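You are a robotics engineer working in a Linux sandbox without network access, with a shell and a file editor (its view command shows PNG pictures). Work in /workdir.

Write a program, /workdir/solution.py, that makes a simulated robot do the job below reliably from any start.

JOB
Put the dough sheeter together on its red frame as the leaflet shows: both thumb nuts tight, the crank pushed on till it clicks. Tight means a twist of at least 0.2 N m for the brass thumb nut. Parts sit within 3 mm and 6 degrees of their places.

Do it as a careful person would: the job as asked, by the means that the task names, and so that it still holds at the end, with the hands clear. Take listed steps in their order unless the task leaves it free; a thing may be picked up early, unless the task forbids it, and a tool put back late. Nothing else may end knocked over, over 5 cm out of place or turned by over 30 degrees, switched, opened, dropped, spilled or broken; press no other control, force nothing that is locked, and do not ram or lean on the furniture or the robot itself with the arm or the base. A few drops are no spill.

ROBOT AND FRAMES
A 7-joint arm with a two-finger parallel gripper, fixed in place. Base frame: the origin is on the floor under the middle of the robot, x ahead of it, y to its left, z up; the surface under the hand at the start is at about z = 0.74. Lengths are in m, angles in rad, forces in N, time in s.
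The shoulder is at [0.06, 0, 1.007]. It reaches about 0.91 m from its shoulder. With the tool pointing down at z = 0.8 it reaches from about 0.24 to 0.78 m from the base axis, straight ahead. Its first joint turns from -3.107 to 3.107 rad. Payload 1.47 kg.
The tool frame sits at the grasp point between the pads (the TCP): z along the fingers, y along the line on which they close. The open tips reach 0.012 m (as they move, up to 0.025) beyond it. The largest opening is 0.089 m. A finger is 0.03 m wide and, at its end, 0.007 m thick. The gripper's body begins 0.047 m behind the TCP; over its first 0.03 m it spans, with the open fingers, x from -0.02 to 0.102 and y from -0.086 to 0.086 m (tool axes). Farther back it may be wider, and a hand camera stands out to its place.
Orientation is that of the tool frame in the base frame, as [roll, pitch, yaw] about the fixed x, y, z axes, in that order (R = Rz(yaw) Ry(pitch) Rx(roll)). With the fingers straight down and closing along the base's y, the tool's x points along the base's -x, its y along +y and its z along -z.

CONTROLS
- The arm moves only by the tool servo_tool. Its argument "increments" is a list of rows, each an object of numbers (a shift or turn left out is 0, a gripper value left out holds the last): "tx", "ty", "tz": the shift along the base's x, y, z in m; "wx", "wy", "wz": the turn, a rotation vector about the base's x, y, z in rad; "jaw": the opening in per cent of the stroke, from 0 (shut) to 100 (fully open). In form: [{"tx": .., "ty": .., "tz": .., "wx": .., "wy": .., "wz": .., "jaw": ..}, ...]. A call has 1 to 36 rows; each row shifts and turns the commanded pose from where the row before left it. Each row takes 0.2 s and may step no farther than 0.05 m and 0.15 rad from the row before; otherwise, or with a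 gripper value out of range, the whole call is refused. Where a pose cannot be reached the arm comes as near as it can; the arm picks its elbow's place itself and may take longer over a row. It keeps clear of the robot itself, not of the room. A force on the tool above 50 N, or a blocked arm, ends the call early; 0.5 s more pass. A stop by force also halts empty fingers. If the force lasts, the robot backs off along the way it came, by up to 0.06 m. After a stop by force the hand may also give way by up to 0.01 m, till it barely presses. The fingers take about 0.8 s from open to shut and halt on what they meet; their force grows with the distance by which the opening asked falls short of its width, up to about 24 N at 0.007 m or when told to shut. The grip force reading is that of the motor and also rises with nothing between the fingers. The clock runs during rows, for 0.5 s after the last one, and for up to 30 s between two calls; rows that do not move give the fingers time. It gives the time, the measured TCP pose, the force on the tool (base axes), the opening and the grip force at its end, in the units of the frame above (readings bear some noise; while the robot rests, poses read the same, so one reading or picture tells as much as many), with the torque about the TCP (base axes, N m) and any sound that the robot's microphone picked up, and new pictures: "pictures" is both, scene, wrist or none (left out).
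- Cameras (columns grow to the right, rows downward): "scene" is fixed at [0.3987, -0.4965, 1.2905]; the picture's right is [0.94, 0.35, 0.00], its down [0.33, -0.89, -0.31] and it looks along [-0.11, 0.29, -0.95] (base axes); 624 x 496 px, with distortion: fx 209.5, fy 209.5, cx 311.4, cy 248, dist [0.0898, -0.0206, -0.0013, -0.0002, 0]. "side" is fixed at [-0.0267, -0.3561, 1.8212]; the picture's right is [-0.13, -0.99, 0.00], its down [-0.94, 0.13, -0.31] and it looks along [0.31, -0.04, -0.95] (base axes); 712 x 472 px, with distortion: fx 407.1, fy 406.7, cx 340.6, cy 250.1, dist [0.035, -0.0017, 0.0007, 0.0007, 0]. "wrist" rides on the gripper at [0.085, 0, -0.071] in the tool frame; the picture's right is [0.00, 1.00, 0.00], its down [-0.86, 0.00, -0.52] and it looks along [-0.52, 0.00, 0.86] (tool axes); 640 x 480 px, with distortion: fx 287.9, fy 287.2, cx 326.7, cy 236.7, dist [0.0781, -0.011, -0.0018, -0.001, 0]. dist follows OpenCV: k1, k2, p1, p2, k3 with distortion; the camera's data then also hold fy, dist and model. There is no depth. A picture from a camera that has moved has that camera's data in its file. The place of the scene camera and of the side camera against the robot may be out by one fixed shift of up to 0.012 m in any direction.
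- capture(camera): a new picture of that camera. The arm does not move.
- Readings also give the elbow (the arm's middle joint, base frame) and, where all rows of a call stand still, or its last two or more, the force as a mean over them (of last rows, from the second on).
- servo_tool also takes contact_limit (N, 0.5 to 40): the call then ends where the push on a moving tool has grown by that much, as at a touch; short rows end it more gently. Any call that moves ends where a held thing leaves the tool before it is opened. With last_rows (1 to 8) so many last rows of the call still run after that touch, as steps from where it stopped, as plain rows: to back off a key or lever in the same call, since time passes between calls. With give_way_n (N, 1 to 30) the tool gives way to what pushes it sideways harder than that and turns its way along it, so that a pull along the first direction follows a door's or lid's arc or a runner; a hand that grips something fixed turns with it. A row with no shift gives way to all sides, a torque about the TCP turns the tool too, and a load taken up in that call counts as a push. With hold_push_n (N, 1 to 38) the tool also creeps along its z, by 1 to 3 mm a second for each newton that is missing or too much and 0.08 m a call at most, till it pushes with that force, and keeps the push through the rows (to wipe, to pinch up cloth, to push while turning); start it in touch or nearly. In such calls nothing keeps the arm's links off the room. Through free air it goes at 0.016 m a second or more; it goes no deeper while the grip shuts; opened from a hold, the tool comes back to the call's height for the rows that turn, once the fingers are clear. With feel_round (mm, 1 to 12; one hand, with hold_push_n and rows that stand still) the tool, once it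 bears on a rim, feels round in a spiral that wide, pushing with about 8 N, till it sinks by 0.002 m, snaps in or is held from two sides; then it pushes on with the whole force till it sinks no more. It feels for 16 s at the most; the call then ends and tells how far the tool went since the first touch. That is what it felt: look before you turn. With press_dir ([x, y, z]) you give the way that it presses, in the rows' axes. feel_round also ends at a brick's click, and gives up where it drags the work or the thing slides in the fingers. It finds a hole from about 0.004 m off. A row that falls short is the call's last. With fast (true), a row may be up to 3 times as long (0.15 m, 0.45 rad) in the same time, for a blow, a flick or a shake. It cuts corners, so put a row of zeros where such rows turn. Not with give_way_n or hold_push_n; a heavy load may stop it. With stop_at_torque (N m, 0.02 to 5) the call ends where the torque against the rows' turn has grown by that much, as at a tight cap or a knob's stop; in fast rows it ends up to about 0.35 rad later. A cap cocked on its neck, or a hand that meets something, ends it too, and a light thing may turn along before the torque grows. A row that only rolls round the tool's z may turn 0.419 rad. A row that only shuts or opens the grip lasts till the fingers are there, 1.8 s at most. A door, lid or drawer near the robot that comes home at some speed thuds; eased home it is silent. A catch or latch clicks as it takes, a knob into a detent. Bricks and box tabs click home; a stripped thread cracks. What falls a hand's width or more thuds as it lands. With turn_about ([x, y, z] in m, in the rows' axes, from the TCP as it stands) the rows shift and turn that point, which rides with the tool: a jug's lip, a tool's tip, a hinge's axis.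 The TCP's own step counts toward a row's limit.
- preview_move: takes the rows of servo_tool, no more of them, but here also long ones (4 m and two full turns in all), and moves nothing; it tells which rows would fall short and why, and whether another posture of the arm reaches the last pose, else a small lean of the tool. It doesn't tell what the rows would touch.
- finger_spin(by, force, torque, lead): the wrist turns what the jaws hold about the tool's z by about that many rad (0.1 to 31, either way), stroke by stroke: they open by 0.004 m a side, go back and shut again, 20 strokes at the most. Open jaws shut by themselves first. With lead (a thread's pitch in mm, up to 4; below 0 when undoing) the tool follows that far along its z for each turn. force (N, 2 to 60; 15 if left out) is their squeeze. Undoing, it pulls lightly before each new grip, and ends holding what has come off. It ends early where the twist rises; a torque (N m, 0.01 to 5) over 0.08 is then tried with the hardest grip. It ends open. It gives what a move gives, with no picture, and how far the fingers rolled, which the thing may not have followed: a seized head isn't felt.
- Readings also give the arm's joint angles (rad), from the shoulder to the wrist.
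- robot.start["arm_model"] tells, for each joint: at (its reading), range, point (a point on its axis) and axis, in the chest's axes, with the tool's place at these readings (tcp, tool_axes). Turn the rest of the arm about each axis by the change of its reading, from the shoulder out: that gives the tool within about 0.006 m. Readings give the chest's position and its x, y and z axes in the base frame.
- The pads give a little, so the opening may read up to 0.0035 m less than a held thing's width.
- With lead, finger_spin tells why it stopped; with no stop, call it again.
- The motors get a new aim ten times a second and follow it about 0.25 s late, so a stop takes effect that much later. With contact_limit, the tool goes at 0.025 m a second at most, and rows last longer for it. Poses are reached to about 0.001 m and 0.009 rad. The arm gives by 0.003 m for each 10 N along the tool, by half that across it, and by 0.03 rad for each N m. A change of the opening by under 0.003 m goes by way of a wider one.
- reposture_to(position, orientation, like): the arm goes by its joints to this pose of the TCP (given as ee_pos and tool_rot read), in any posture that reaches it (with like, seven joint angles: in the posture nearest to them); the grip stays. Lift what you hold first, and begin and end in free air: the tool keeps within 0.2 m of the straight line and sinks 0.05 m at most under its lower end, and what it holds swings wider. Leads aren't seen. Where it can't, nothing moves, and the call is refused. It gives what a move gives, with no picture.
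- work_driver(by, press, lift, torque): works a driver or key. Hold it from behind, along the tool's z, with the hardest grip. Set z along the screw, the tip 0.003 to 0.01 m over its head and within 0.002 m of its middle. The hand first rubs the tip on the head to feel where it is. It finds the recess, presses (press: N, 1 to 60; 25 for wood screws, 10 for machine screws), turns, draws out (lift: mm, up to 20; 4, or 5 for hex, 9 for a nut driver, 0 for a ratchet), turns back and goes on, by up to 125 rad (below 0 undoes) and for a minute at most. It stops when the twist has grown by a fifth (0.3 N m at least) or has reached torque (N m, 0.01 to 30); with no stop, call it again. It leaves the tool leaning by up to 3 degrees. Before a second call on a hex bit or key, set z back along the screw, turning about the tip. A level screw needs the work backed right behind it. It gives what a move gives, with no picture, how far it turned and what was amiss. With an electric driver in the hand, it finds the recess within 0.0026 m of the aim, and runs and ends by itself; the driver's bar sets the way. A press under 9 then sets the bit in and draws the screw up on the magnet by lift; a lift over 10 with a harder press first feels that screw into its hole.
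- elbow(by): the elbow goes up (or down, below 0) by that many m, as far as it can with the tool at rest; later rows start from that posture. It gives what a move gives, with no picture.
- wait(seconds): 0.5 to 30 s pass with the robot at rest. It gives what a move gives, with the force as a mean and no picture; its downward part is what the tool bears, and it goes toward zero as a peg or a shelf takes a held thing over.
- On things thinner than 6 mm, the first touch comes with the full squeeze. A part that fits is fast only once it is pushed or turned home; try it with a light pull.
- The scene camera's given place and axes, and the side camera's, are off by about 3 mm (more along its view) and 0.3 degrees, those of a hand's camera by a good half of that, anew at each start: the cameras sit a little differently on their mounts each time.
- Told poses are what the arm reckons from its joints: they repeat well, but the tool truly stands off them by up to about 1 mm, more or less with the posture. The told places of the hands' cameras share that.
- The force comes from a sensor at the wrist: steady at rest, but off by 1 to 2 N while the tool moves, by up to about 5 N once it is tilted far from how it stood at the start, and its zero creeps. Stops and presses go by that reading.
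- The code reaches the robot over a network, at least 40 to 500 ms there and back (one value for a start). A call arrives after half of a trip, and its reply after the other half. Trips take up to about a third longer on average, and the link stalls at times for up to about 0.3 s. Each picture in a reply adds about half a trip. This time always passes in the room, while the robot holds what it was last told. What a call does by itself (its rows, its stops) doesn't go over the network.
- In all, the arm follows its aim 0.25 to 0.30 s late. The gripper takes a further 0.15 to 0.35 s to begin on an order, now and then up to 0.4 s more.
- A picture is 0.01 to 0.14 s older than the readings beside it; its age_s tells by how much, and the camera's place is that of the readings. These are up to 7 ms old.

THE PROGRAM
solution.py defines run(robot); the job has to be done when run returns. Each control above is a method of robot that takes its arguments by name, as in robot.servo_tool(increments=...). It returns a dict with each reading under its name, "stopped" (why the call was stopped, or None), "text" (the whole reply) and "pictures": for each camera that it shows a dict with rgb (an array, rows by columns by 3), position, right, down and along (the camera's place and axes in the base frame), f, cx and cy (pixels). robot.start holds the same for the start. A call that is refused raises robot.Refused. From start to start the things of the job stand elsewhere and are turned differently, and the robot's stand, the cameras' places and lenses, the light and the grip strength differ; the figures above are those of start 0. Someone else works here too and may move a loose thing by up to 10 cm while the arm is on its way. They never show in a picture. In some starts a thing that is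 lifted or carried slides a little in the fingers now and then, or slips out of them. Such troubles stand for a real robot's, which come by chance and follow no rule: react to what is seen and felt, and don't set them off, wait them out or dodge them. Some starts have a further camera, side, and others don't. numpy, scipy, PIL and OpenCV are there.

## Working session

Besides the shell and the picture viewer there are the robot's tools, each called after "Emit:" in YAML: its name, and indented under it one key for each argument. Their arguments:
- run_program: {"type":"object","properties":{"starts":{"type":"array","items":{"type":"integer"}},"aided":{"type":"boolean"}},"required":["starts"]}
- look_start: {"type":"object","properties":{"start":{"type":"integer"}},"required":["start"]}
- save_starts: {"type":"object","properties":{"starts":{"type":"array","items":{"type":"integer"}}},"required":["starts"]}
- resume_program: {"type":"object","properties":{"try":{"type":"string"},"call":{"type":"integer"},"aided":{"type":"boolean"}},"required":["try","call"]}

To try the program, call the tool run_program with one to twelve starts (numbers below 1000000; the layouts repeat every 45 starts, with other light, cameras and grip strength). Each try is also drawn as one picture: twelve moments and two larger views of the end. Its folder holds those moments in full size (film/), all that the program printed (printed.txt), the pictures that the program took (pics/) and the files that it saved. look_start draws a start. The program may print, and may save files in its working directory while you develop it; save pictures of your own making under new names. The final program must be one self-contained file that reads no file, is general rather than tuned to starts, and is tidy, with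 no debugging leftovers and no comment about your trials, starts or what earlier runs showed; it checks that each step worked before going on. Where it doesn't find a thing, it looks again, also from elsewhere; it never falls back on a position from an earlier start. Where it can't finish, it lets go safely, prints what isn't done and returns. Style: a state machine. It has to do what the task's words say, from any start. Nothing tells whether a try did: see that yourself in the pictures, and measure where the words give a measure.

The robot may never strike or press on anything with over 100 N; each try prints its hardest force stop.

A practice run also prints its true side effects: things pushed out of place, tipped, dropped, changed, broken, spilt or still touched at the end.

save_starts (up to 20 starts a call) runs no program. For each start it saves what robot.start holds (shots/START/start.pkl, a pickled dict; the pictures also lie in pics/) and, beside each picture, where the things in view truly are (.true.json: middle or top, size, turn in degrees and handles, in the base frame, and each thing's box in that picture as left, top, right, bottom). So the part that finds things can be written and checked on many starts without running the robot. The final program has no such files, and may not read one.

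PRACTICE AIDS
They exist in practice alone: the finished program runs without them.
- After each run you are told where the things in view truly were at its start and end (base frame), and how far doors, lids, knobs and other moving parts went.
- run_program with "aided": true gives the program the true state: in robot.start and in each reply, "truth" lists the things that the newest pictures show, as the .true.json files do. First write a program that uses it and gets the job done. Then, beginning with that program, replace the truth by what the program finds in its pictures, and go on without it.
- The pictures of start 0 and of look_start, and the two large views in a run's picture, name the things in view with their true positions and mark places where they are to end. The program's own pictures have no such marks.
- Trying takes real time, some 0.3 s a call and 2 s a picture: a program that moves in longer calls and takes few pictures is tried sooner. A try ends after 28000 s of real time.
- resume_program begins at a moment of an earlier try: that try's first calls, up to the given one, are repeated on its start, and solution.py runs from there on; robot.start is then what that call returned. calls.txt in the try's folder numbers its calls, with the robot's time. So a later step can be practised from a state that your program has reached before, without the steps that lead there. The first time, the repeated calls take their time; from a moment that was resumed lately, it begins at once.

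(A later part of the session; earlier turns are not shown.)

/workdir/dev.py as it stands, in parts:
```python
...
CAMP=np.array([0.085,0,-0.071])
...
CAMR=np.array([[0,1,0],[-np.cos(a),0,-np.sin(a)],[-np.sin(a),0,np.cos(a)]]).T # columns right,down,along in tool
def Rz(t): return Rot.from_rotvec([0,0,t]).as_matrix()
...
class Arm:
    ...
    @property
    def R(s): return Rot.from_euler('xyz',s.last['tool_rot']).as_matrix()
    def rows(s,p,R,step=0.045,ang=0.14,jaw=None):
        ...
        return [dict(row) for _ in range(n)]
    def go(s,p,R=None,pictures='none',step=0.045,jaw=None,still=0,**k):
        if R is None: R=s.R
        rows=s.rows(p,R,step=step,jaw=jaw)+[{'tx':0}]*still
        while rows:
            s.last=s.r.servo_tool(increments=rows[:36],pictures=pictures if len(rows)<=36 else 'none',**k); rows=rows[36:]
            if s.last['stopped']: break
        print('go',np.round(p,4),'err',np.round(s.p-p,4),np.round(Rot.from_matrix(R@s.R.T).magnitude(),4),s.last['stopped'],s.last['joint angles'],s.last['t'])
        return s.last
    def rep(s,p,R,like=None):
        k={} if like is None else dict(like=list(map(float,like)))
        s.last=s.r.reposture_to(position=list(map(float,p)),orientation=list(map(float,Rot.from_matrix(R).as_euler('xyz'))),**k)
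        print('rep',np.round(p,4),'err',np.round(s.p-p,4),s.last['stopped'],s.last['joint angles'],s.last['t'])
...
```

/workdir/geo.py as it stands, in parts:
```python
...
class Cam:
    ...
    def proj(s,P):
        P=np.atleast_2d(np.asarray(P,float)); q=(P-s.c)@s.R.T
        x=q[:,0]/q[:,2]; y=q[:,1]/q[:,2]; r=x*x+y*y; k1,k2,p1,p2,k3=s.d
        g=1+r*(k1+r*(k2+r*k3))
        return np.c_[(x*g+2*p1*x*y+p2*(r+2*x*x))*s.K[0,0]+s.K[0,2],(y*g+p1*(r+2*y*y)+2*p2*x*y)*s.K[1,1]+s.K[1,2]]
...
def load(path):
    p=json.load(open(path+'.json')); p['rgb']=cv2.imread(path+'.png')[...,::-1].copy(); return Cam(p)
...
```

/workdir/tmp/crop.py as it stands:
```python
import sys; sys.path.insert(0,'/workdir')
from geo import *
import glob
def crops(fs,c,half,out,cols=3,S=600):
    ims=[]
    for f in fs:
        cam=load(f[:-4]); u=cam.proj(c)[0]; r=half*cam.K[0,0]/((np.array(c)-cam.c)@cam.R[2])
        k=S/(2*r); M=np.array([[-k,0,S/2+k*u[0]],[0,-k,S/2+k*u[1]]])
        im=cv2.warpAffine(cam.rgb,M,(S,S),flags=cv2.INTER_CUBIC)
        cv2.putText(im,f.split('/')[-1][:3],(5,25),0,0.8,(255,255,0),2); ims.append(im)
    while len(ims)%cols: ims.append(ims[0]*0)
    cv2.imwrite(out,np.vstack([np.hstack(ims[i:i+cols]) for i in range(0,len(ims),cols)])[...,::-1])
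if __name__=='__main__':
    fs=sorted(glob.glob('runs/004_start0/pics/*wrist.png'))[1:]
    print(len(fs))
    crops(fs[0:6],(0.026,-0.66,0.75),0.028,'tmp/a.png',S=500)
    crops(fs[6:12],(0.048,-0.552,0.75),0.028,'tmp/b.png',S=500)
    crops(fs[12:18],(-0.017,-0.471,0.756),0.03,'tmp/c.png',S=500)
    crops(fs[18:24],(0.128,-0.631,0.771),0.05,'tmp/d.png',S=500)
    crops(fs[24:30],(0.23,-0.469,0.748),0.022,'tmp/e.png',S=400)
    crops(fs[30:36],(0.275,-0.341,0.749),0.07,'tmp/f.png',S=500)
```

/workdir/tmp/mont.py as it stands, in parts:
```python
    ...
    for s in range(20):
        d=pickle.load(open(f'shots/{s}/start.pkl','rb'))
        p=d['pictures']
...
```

View /workdir/tmp/a.png

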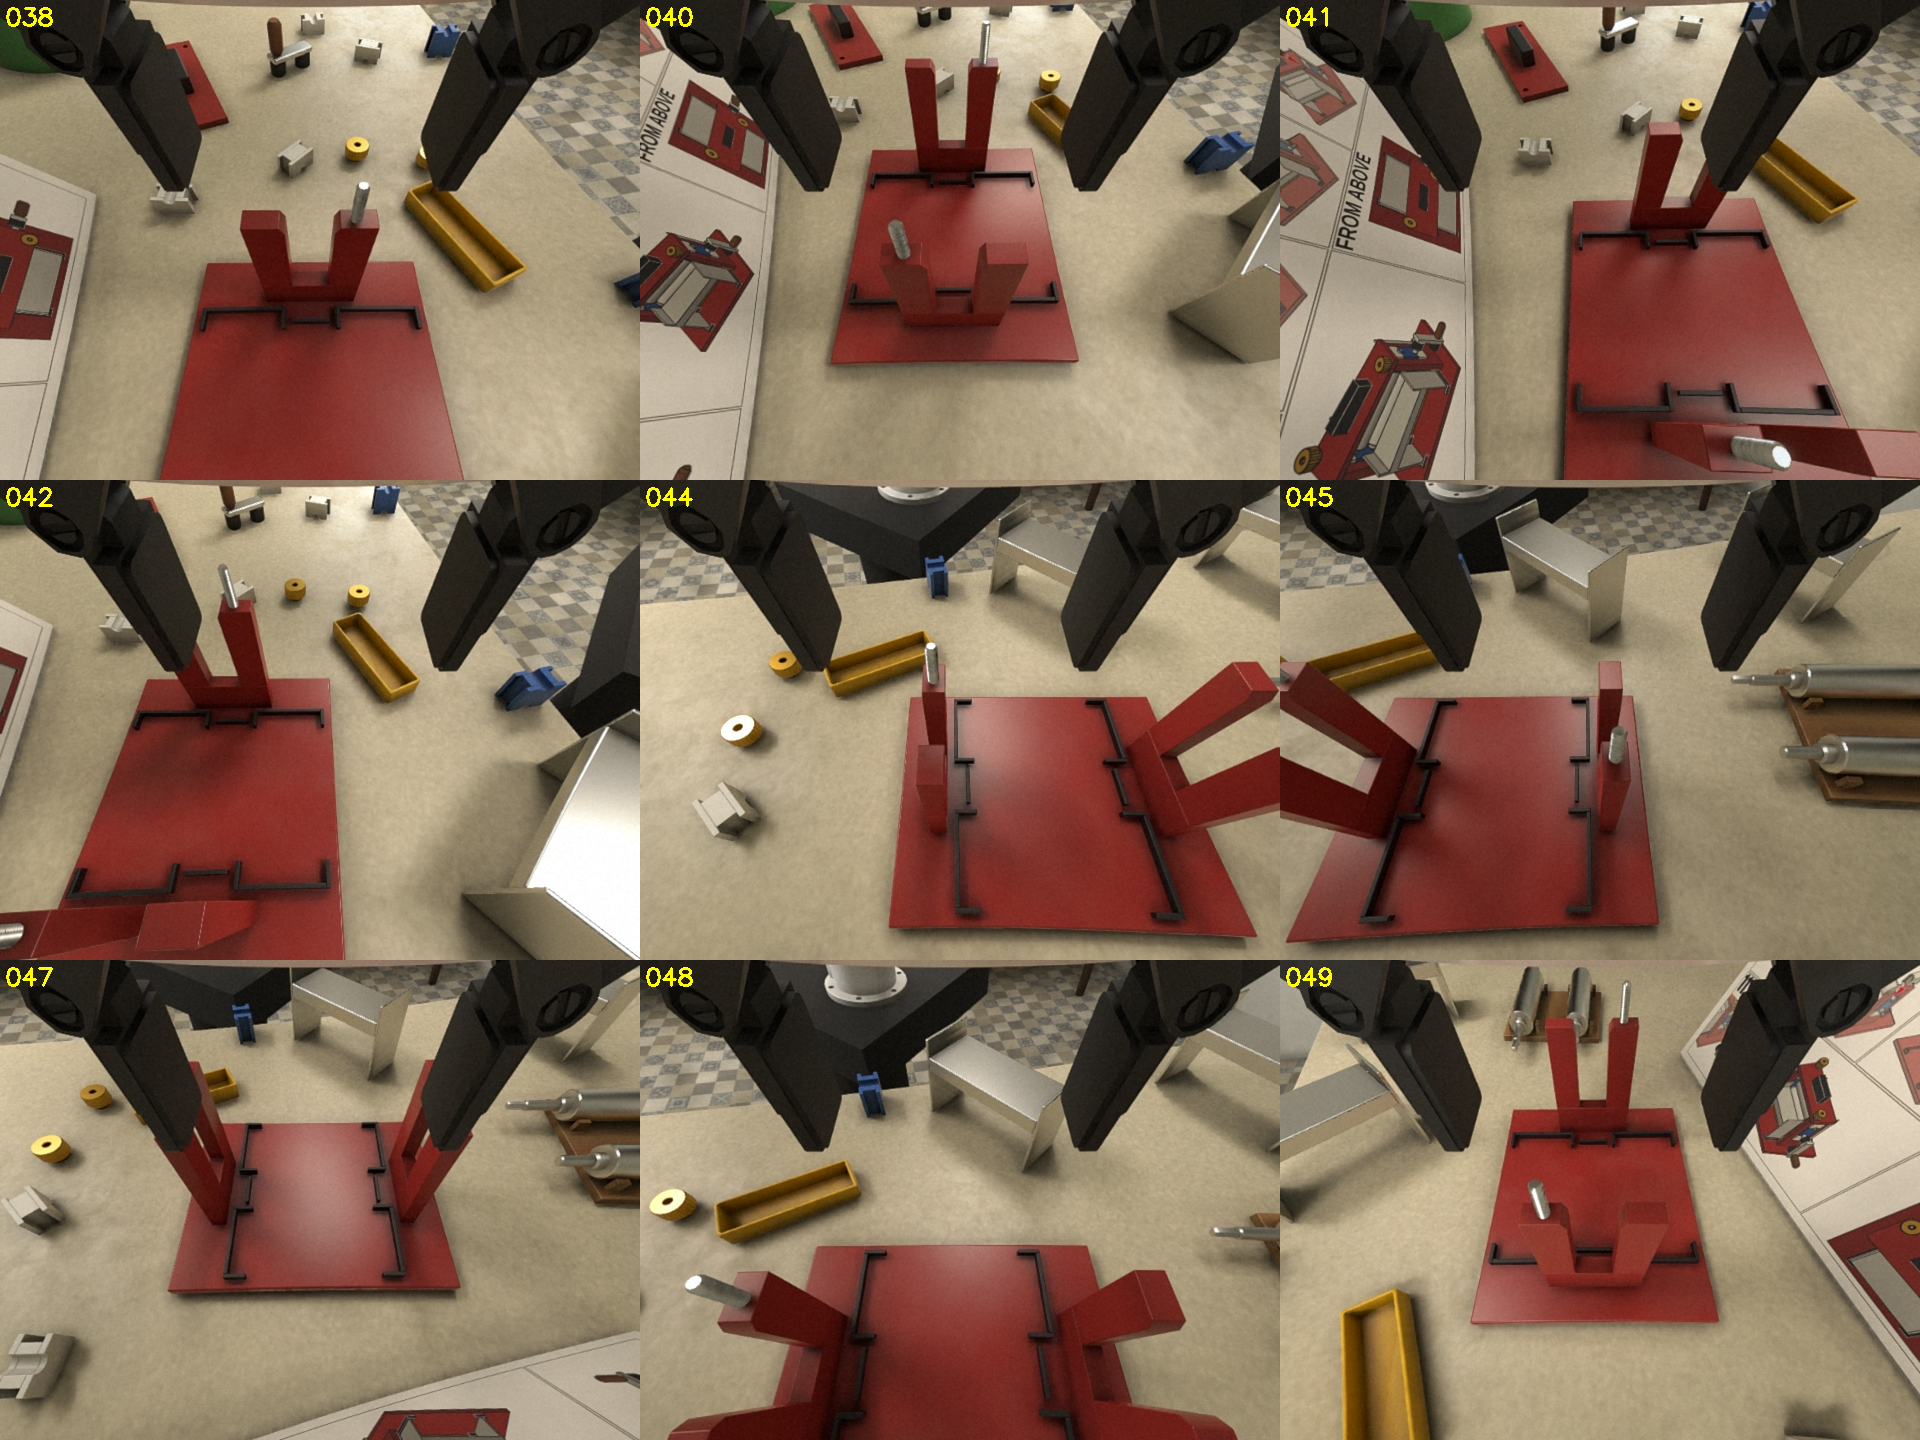

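View /workdir/tmp/b.png

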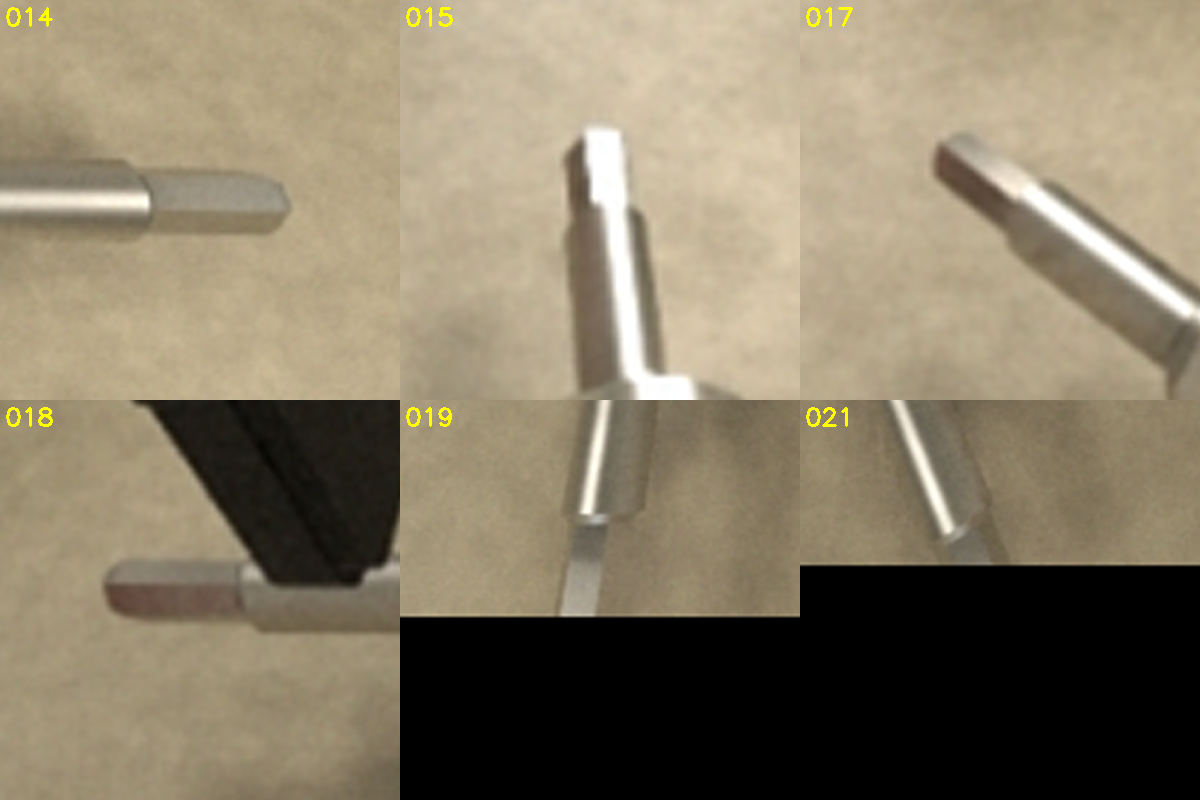

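```bash
cd /workdir; cat > tmp/ortho.py <<'E'
from crop import *
from dev import Rz,CAMR,CAMP
def ortho(f,c,yaw,z,hx,hy,res,grid=0.01,plane='z'):
    cam=load(f[:-4]); x=np.arange(-hx,hx,res); y=np.arange(hy,-hy,-res); X,Y=np.meshgrid(x,y)
    if plane=='z': L=np.stack([X,Y,0*X+z],-1)
    elif plane=='y': L=np.stack([X,0*X+z,Y+hy],-1)
    else: L=np.stack([0*X+z,X,Y+hy],-1)
    P=L.reshape(-1,3)@Rz(np.radians(yaw)).T+[c[0],c[1],0.74]
    uv=cam.proj(P).astype(np.float32).reshape(*X.shape,2)
    im=cv2.remap(cam.rgb,uv[...,0],uv[...,1],cv2.INTER_CUBIC)
    im=(255*(im/255.)**0.7).astype(np.uint8)
    o=im.copy()
    for g in np.arange(-30,31)*grid:
        u=int(round((g+hx)/res)); v=int(round((hy-g)/res)) if plane=='z' else int(round((2*hy-g)/res))
        cv2.line(o,(u,0),(u,5000),(0,255,255),1); cv2.line(o,(0,v),(5000,v),(0,255,255),1)
    im=cv2.addWeighted(im,0.8,o,0.2,0)
    for g in np.arange(-30,31)*grid:
        u=int(round((g+hx)/res)); v=int(round((hy-g)/res)) if plane=='z' else int(round((2*hy-g)/res))
        cv2.putText(im,f'{g*1000:.0f}',(u-8,12),0,0.4,(255,255,0),1); cv2.putText(im,f'{g*1000:.0f}',(0,v+4),0,0.4,(255,255,0),1)
    return im
if __name__=='__main__':
    d='runs/005_start0/pics/%03d_wrist.png'
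    a=ortho(d%27,(0.467,-0.375),-147,0.016,0.12,0.095,0.00025)
    b=ortho(d%38,(0.467,-0.375),-147,0.069,0.06,0.075,0.00019,plane='x')
    cv2.imwrite('tmp/a.png',np.hstack([a[:760],b[:760]])[...,::-1])
    from scipy.spatial.transform import Rotation as Rot
    for s in range(0,20,3):
        st=pickle.load(open(f'shots/{s}/start.pkl','rb')); R=Rot.from_euler('xyz',st['tool_rot']).as_matrix(); c=Cam(st['pictures']['wrist'])
        print(R.T@(c.c-st['ee_pos']),(c.R@R).round(4).tolist(),c.K[0,2],c.K[1,2],st['pictures']['wrist']['age_s'])
E
python3 tmp/ortho.py; head -c 1500 runs/004_start0/printed.txt
```

```text
[ 0.08439894  0.0007762  -0.07049955] [[0.0006, 1.0, 0.0005], [-0.8563, 0.0008, -0.5165], [-0.5165, -0.0001, 0.8563]] 326.7 236.7 0.038
[ 0.08419987  0.0002083  -0.07020014] [[-0.0003, 1.0, -0.0002], [-0.8564, -0.0004, -0.5163], [-0.5163, 0.0, 0.8564]] 326.7 236.7 0.051
[ 0.08519878 -0.00079397 -0.07040048] [[-0.0007, 1.0, 0.0019], [-0.8564, 0.0004, -0.5163], [-0.5163, -0.002, 0.8564]] 326.7 236.7 0.049
[ 0.08419963 -0.0006083  -0.07020037] [[0.0002, 1.0, 0.0017], [-0.856, 0.001, -0.517], [-0.517, -0.0013, 0.856]] 326.7 236.7 0.028
[ 0.08535996  0.0003759  -0.07037035] [[-0.0004, 1.0, 0.0007], [-0.8564, 0.0, -0.5162], [-0.5162, -0.0008, 0.8564]] 326.7 236.7 0.1
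[ 0.08420024  0.00053711 -0.07020022] [[0.0014, 1.0, -0.0025], [-0.8557, -0.0001, -0.5175], [-0.5175, 0.0029, 0.8557]] 326.7 236.7 0.023
[ 0.08454123 -0.00093697 -0.07033145] [[0.0012, 1.0, -0.0002], [-0.8558, 0.0009, -0.5173], [-0.5173, 0.0008, 0.8558]] 326.7 236.7 0.023
0 {'name': 'sheeter frame', 'centre': [0.467, -0.375, 0.81], 'size': [0.22, 0.176, 0.14], 'yaw': -147.0, 'tilt': 0, 'foot_top_z': [0.74, 0.88]}
1 {'name': 'crumb tray', 'centre': [0.275, -0.341, 0.749], 'size': [0.111, 0.035, 0.018], 'yaw': 60.0, 'tilt': 0, 'foot_top_z': [0.74, 0.758]}
2 {'name': 'long drive roller', 'centre': [0.671, -0.132, 0.763], 'size': [0.03, 0.03, 0.21], 'yaw': -59.0, 'tilt': 90, 'foot_top_z': [0.747, 0.779]}
3 {'name': 'short roller', 'centre': [0.718, -0.188, 0.763], 'size': [0.03, 0.03, 0.188], 'yaw': -59.0, 'tilt': 90, 'foot_top_z': [0.747, 0.779]}
4 {'name': 'white bearing block', 'centre': [0.388, -0.583, 0.75], 'size': [0.021, 0.034, 0.02], 'yaw': 32.0, 'tilt': 0, 'foot_top_z': [0.74, 0.76]}
5 {'name': 'white bearing block', 'centre': [0.279, -0.518, 0.75], 'size': [0.021, 0.034, 0.02], 'yaw': -100.0, 'tilt': 180, 'foot_top_z': [0.74, 0.76]}
6 {'name': 'blue gap block', 'centre': [0.247, -0.202, 0.756], 'size': [0.021, 0.034, 0.032], 'yaw': 46.0, 'tilt': 0, 'foot_top_z': [0.74, 0.771]}
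7 {'name': 'feed table', 'centre': [0.374, -0.157, 0.781], 'size': [0.13, 0.054, 0.082], 'yaw': 170.0, 'tilt': 0, 'foot_top_z': [0.74, 0.822]}
8 {'name': 'white bearing block', 'centre': [0.026, -0.66, 0.75], 'size': [0.021, 0.034, 0.02], 'yaw': 41.0, 'tilt': 0, 'foot_top_z': [0.74, 0.76]}
9 {'name': 'white bearing block', 'centre': [0.048, -0.552, 0.75], 'size': [0.021, 0.034, 0.02], 'yaw': -166.0, 'tilt': 180, 'foot_top_z': [0.74, 0.76]}
10 {'name': 'blue gap bl
```

View /workdir/tmp/a.png

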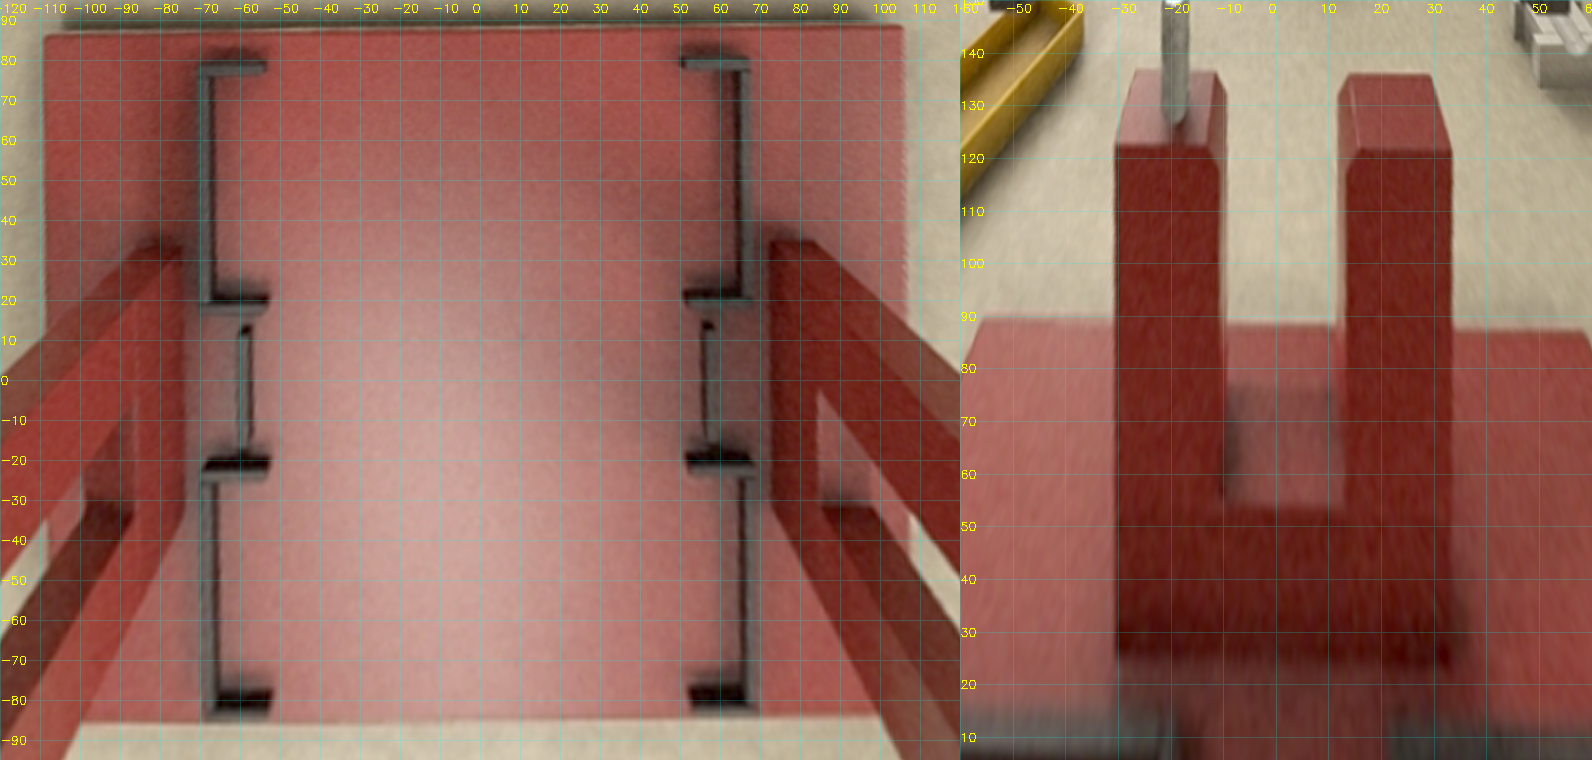

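```bash
mkdir -p /workdir/src; cd /workdir; cat > src/a_head.py <<'E'
"""Assembles the dough sheeter on its red frame, in the order of the leaflet."""
import itertools

import cv2
import numpy as np
from scipy.spatial import ConvexHull
from scipy.spatial.transform import Rotation

MM = 0.001
TABLE_Z = 0.74
UP = np.array([0.0, 0.0, 1.0])


# ---------------------------------------------------------------- poses

def unit(v):
    v = np.asarray(v, float)
    return v / np.linalg.norm(v)


def wrap(angle, period=2 * np.pi):
    return (angle + period / 2) % period - period / 2


def pose(position=(0, 0, 0), rotvec=(0, 0, 0)):
    T = np.eye(4)
    T[:3, :3] = cv2.Rodrigues(np.asarray(rotvec, float))[0]
    T[:3, 3] = position
    return T


def shift(x=0.0, y=0.0, z=0.0):
    return pose((x, y, z))


def rot_x(a):
    return pose(rotvec=(a, 0, 0))


def rot_y(a):
    return pose(rotvec=(0, a, 0))


def rot_z(a):
    return pose(rotvec=(0, 0, a))


def inv(T):
    out = np.eye(4)
    out[:3, :3] = T[:3, :3].T
    out[:3, 3] = -T[:3, :3].T @ T[:3, 3]
    return out


def apply(T, points):
    return np.asarray(points, float) @ T[:3, :3].T + T[:3, 3]


def rotvec_of(T):
    return Rotation.from_matrix(T[:3, :3]).as_rotvec()


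def twist_of(T):
    return np.r_[T[:3, 3], rotvec_of(T)]


def heading(v):
    return float(np.arctan2(v[1], v[0]))


def adjoint(T):
    """Carries a small (shift, turn) from the axes of T into the outer axes."""
    A = np.zeros((6, 6))
    A[:3, :3] = A[3:, 3:] = T[:3, :3]
    A[:3, 3:] = np.cross(T[:3, 3], T[:3, :3].T).T
    return A


def moved(T, offset):
    out = T.copy()
    out[:3, 3] += offset
    return out
E
cat > src/b_shape.py <<'E'


# ---------------------------------------------------------------- solid models

def box(xs, ys, zs):
    return np.array(list(itertools.product(xs, ys, zs)), float)


def prism(outline, axis, ends):
    return np.array([np.insert(np.array(p, float), axis, e) for p in outline for e in ends])


def rod(axis, middle, profile, sides=28):
    """A turned solid; profile lists (place along the axis, radius)."""
    angles = np.arange(sides) * 2 * np.pi / sides
    ring = np.c_[np.cos(angles), np.sin(angles)]
    return np.vstack([np.insert(middle + r * ring, axis, at, axis=1) for at, r in profile])


def mirrored(solids, *signs):
    return list(solids) + [s * np.array(signs) for s in solids]


class Shape:
    """A union of convex solids (corners in mm), with points along its edges."""

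    def __init__(self, solids, spacing=2.0):
        self.solids = [np.asarray(s, float) * MM for s in solids]
        self.corners = np.vstack(self.solids)
        planes, edges, first = [], [], 0
        for solid in self.solids:
            hull = ConvexHull(solid)
            planes.append(np.unique(hull.equations.round(6), axis=0))
            for face, others in enumerate(hull.neighbors):
                for k, other in enumerate(others):
                    a, b = hull.equations[face, :3], hull.equations[other, :3]
                    if other > face and a @ b < 0.99999:
                        i, j = np.delete(hull.simplices[face], k)
                        count = max(1, round(np.linalg.norm(solid[i] - solid[j]) / MM / spacing))
                        edges += [np.r_[first + i, first + j, (n + 0.5) / count, a, b] for n in range(count)]
            first += len(solid)
        self.planes = np.vstack(planes)
        self.firsts = np.cumsum([0] + [len(p) for p in planes[:-1]])
        edges = np.array(edges)
        start, end = self.corners[edges[:, 0].astype(int)], self.corners[edges[:, 1].astype(int)]
        points = start + (end - start) * edges[:, 2:3]
        tangents = (end - start) / np.linalg.norm(end - start, axis=1, keepdims=True)
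        a, b = edges[:, 3:6], edges[:, 6:9]
        angles = (np.arange(24) + 0.5) * np.pi / 12
        filled = np.mean([self.depth(points + 2e-4 * (np.cos(t) * a + np.sin(t) * np.cross(tangents, a))) > -1e-6
                          for t in angles], axis=0)
        smooth = np.sum(a * b, axis=1) > 0.9
        keep = np.where(smooth, filled < 0.55, (np.abs(filled - 0.5) > 0.09) & (filled < 0.9))
        self.edges = edges[keep]
        self.points, self.tangents, self.smooth = points[keep], tangents[keep], smooth[keep]
        self.side_a, self.side_b = a[keep], b[keep]
        self.middle = (self.corners.min(0) + self.corners.max(0)) / 2
        self.radius = np.linalg.norm(self.corners - self.middle, axis=1).max()

    def depth(self, points):
        """How deep each point lies in the shape; below 0 outside."""
        heights = points @ self.planes[:, :3].T + self.planes[:, 3]
        return -np.maximum.reduceat(heights, self.firsts, axis=1).min(axis=1)

    def hides(self, points, eye, margin=-1e-4):
        """Which points the shape, grown by margin, hides from the eye."""
        heights = points @ self.planes[:, :3].T + self.planes[:, 3] - margin
        rates = (eye - points) @ self.planes[:, :3].T
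        rates[np.abs(rates) < 1e-12] = 1e-12
        cuts = -heights / rates
        enter = np.maximum.reduceat(np.where(rates < 0, cuts, 0.0), self.firsts, axis=1)
        leave = np.minimum.reduceat(np.where(rates > 0, cuts, 1.0), self.firsts, axis=1)
        return (np.maximum(enter, 0) < np.minimum(leave, 1)).any(axis=1)

    def edges_seen(self, eye):
        """The indices of the edge points that show from the eye."""
        rays = eye - self.points
        a, b = np.sum(rays * self.side_a, axis=1) > 0, np.sum(rays * self.side_b, axis=1) > 0
        index = np.flatnonzero(np.where(self.smooth, a != b, a | b))
        return index[~self.hides(self.points[index], eye)]
E
cat > tmp/fitdev.py <<'E'
import sys; sys.path.insert(0,'/workdir'); sys.path.insert(0,'/workdir/tmp')
import json,glob,re
for f in ['a_head','b_shape']: exec(open(f'/workdir/src/{f}.py').read())
class V:
    def __init__(s,f):
        p=json.load(open(f[:-4]+'.json')); rgb=cv2.imread(f)[...,::-1]
        s.K=np.array([[p['f'],0,p['cx']],[0,p['fy'],p['cy']],[0,0,1]]); s.name=f[-13:-10]
        mx,my=cv2.initUndistortRectifyMap(s.K,np.array(p['dist'],float),None,s.K,rgb.shape[1::-1],cv2.CV_32F)
        s.rgb=cv2.remap(rgb,mx,my,cv2.INTER_CUBIC); s.im=cv2.GaussianBlur(s.rgb.astype(np.float32),(0,0),0.5)
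        s.ok=cv2.erode(((mx>1)&(mx<638)&(my>1)&(my<470)).astype(np.uint8),np.ones((7,7)))
        R=np.array([p['right'],p['down'],p['along']]).T; u,_,vt=np.linalg.svd(R)
        s.T=np.eye(4); s.T[:3,:3]=u@vt; s.T[:3,3]=p['position']
        fing=np.zeros((480,640),np.uint8)
        for poly in ([(0,430),(95,370),(170,280),(215,280),(228,345),(185,480),(0,480)],[(640,420),(560,365),(490,280),(442,280),(430,345),(470,480),(640,480)]): cv2.fillPoly(fing,[np.array(poly)],1)
        s.ok[fing>0]=0
    def px(s,X): return X[:,:2]/X[:,2:]*[s.K[0,0],s.K[1,1]]+s.K[:2,2]
def search(v,uv,n,reach):
    st=np.arange(-reach-1.5,reach+1.51,0.5); t=n[:,::-1]*[-1,1]
    prof=0
    for k in (-1.5,0,1.5):
        q=(uv[:,None]+n[:,None]*st[None,:,None]+k*t[:,None]).astype(np.float32)
        prof=prof+cv2.remap(v.im,q[...,0],q[...,1],cv2.INTER_CUBIC)/3
    g=np.linalg.norm(prof[:,2:]-prof[:,:-2],axis=2); st=st[1:-1]
    pk=(g[:,1:-1]>=g[:,:-2])&(g[:,1:-1]>=g[:,2:])
    sc=np.where(pk,np.minimum(g[:,1:-1],25)*np.exp(-0.5*(st[1:-1]/(0.7*reach))**2),0)
    k=sc.argmax(1)+1; r=np.arange(len(k)); a,b,c=g[r,k-1],g[r,k],g[r,k+1]
    off=st[k]+0.25*(a-c)/np.minimum(a-2*b+c,-1e-6)
    return off,np.where(sc.max(1)>0,b,0)
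def dimfit(build,par,T,views,hand=np.eye(4),free_hand=False,spacing=2.0,reaches=(6,5,4,3,3,2,2,2,1.5,1.5),fixed=(),sig=(9,9,0.0001,.001,.001,9),vs=0.0003,psig=3):
    par=dict(par); keys=[k for k in par if k not in fixed]; p0=dict(par); nv=len(views); D=[np.eye(4) for _ in views]; T0=T.copy()
    for it,reach in enumerate(reaches):
        S=Shape(build(par),spacing); n=len(keys); N=n+12+6*nv
        dP=[]
        for k in keys:
            q=dict(par); q[k]+=0.01; d=(np.vstack(build(q))*MM-S.corners)/0.01
            dP.append(d[S.edges[:,0].astype(int)]*(1-S.edges[:,2:3])+d[S.edges[:,1].astype(int)]*S.edges[:,2:3])
        dP=np.array(dP).reshape(n,len(S.points),3)
        H=np.zeros((N,N)); g=np.zeros(N); res=[]
        for vi,v in enumerate(views):
            C=inv(v.T@hand@D[vi])@T; idx=S.edges_seen(inv(C)[:3,3]); X=apply(C,S.points[idx]); uv=v.px(X)
            ok=(X[:,2]>0.02)&(uv[:,0]>5)&(uv[:,0]<634)&(uv[:,1]>5)&(uv[:,1]<474); idx,X,uv=idx[ok],X[ok],uv[ok]
            ok=v.ok[uv[:,1].astype(int),uv[:,0].astype(int)]>0; idx,X,uv=idx[ok],X[ok],uv[ok]
            if len(idx)==0: continue
            tt=v.px(X+1e-4*S.tangents[idx]@C[:3,:3].T)-uv; tt/=np.linalg.norm(tt,axis=1,keepdims=True); nn=tt[:,::-1]*[1,-1]
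            off,mag=search(v,uv,nn,reach)
            w=np.clip((mag-3)/10,0,1)/(1+(off/(0.35*reach))**2)
            f=v.K[0,0]; gc=np.c_[nn*f/X[:,2:],-f*np.sum(nn*X[:,:2],1)/X[:,2]**2]; go=gc@C[:3,:3]
            J=np.zeros((len(idx),N)); J[:,:n]=np.einsum('kij,ij->ik',dP[:,idx],go)
            J[:,n:n+6]=np.c_[go,np.cross(S.points[idx],go)]
            J[:,n+6:n+12]=J[:,n+12+6*vi:n+18+6*vi]=-np.c_[gc,np.cross(X,gc)]
            H+=J.T@(J*w[:,None]); g+=J.T@(w*off); res.append(off[mag>8]); v.dbg=(uv,nn,off,mag)
        s=np.r_[[psig if it>=2 else 1e-4]*n,sig,([0.003]*3+[0.005]*3) if free_hand else [1e-7]*6,([vs]*3+[vs*2]*3)*nv]
        x=np.r_[[par[k]-p0[k] for k in keys],twist_of(inv(T0)@T),twist_of(hand)*free_hand,np.concatenate([twist_of(d) for d in D])]
        H+=np.diag(1/s**2); d=np.linalg.solve(H,g-x/s**2)
        for i,k in enumerate(keys): par[k]+=d[i]
        T=T@pose(d[n:n+3],d[n+3:n+6]); hand=hand@pose(d[n+6:n+9],d[n+9:n+12])
        D=[D[i]@pose(d[n+12+6*i:n+15+6*i],d[n+15+6*i:n+18+6*i]) for i in range(nv)]
    sd=np.sqrt(np.diag(np.linalg.inv(H)))
    print(' '.join(f'{k}={par[k]:.2f}({sd[i]:.2f})' for i,k in enumerate(keys)))
    print('pose',T[:3,3].round(4),np.degrees(rotvec_of(T)).round(2),'med res',np.median(np.abs(np.concatenate(res))).round(2),'hand mm',(twist_of(hand)*1000).round(2))
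    print('view rms mm/mrad',np.sqrt(np.mean([twist_of(d)**2 for d in D],0)).round(5)*1000)
    return par,T,hand
def show(views,out='/workdir/tmp/a.png',S=640,cols=3):
    ims=[]
    for v in views:
        uv,nn,off,mag=v.dbg; lo,hi=uv.min(0)-6,uv.max(0)+6; k=S/max(hi-lo); c=(lo+hi)/2
        M=np.array([[-k,0,S/2+k*c[0]],[0,-k,S/2+k*c[1]]]); im=cv2.warpAffine(v.rgb,M,(S,S),flags=cv2.INTER_CUBIC)
        for p,o,m in zip(uv,off,mag):
            q=M[:,:2]@p+M[:,2]; cv2.circle(im,(int(q[0]*16),int(q[1]*16)),18,(0,255,0) if abs(o)<0.7 and m>5 else (0,255,255),-1,cv2.LINE_AA,4)
        cv2.putText(im,v.name,(5,25),0,0.8,(255,255,0),2); ims.append(im)
    while len(ims)%cols: ims.append(ims[0]*0)
    cv2.imwrite(out,np.vstack([np.hstack(ims[i:i+cols]) for i in range(0,len(ims),cols)])[...,::-1])
def onT(x,y,yaw,z=0.74): return pose((x,y,z),(0,0,np.radians(yaw)))
def files(run): return sorted(glob.glob(f'/workdir/runs/{run}/pics/*wrist.png'))[1:]
E
cat > tmp/f1.py <<'E'
from fitdev import *
def frame(p):
    g=type('o',(),p)
    post=prism([(g.slot,g.floor),(g.uy,g.floor),(g.uy,g.top),(g.slot+g.cy,g.top),(g.slot,g.top-g.cz)],0,(g.x0,g.x1))
    fz=(g.bz,g.fz)
    q=[post,box((g.fx0,g.fx1),(g.fa0,g.fb1),fz),box((g.fe,g.fx0),(g.fa0,g.fa1),fz),box((g.fe,g.fx0),(g.fb0,g.fb1),fz)]
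    h=mirrored(q,1,-1,1)+[box((g.x0,g.x1),(-g.uy,g.uy),(g.bz,g.floor)),box((g.tx0,g.tx1),(-g.ty,g.ty),fz),rod(2,(g.sx,g.sy),[(g.top,g.sr),(g.sz,g.sr)])]
    return mirrored(h,-1,-1,1)+[box((-g.bx,g.bx),(-g.by,g.by),(0,g.bz))]
par=dict(slot=12,floor=45,uy=33,top=116,cy=2.5,cz=4,x0=74,x1=86,bz=12,fz=17,fx0=66,fx1=69,fa0=19,fa1=22,fb0=78,fb1=81,fe=53,tx0=57,tx1=60,ty=13,sx=80,sy=-22,sr=3,sz=140,bx=110,by=88)
if __name__=='__main__':
    vs=[V(f) for f in files('005_start0')[12:34]]
    par,T,hand=dimfit(frame,par,onT(0.467,-0.375,-147),vs,free_hand=True,spacing=3,reaches=(8,6,6,5,4,3,3,2,2,2))
    par,T,hand=dimfit(frame,par,T,vs,hand=hand,free_hand=True,spacing=2,reaches=(2,2,2,2,1.5,1.5))
    np.save('/workdir/tmp/hand0.npy',hand)
    show([vs[i] for i in (0,1,2,10,12,17)])
E
time python3 tmp/f1.py
```

```text
slot=12.60(0.02) floor=39.22(0.29) uy=33.79(0.04) top=111.37(0.30) cy=2.55(0.04) cz=5.12(0.21) x0=74.09(0.08) x1=85.77(0.09) bz=7.04(0.28) fz=13.80(0.28) fx0=65.69(0.07) fx1=68.42(0.08) fa0=19.34(0.04) fa1=21.79(0.04) fb0=78.22(0.09) fb1=80.83(0.10) fe=52.18(0.07) tx0=56.60(0.07) tx1=59.22(0.08) ty=13.74(0.08) sx=80.07(0.09) sy=-23.00(0.03) sr=2.93(0.01) sz=134.19(0.31) bx=109.54(0.12) by=87.64(0.10)
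pose [ 0.468  -0.3739  0.74  ] [-1.0000e-01  7.0000e-02 -1.4649e+02] med res 0.23 hand mm [-0.5  -2.55  4.57  1.89 -1.02  2.04]
view rms mm/mrad [0.13 0.11 0.15 0.31 0.24 0.26]
slot=12.59(0.02) floor=39.78(0.25) uy=33.77(0.04) top=111.91(0.27) cy=2.55(0.03) cz=5.12(0.17) x0=74.05(0.08) x1=85.73(0.09) bz=7.77(0.25) fz=14.49(0.24) fx0=65.63(0.07) fx1=68.39(0.08) fa0=19.27(0.04) fa1=21.79(0.04) fb0=78.14(0.09) fb1=80.77(0.09) fe=52.17(0.07) tx0=56.57(0.07) tx1=59.24(0.07) ty=13.72(0.07) sx=80.03(0.09) sy=-22.99(0.03) sr=2.94(0.01) sz=134.67(0.28) bx=109.41(0.12) by=87.53(0.10)
pose [ 0.468  -0.3739  0.74  ] [-1.0000e-01  7.0000e-02 -1.4649e+02] med res 0.22 hand mm [-0.5  -2.31  4.16  1.61 -1.02  1.98]
view rms mm/mrad [0.14 0.11 0.17 0.37 0.32 0.3 ]
real	0m10.472s
user	0m17.221s
sys	0m2.174s
```

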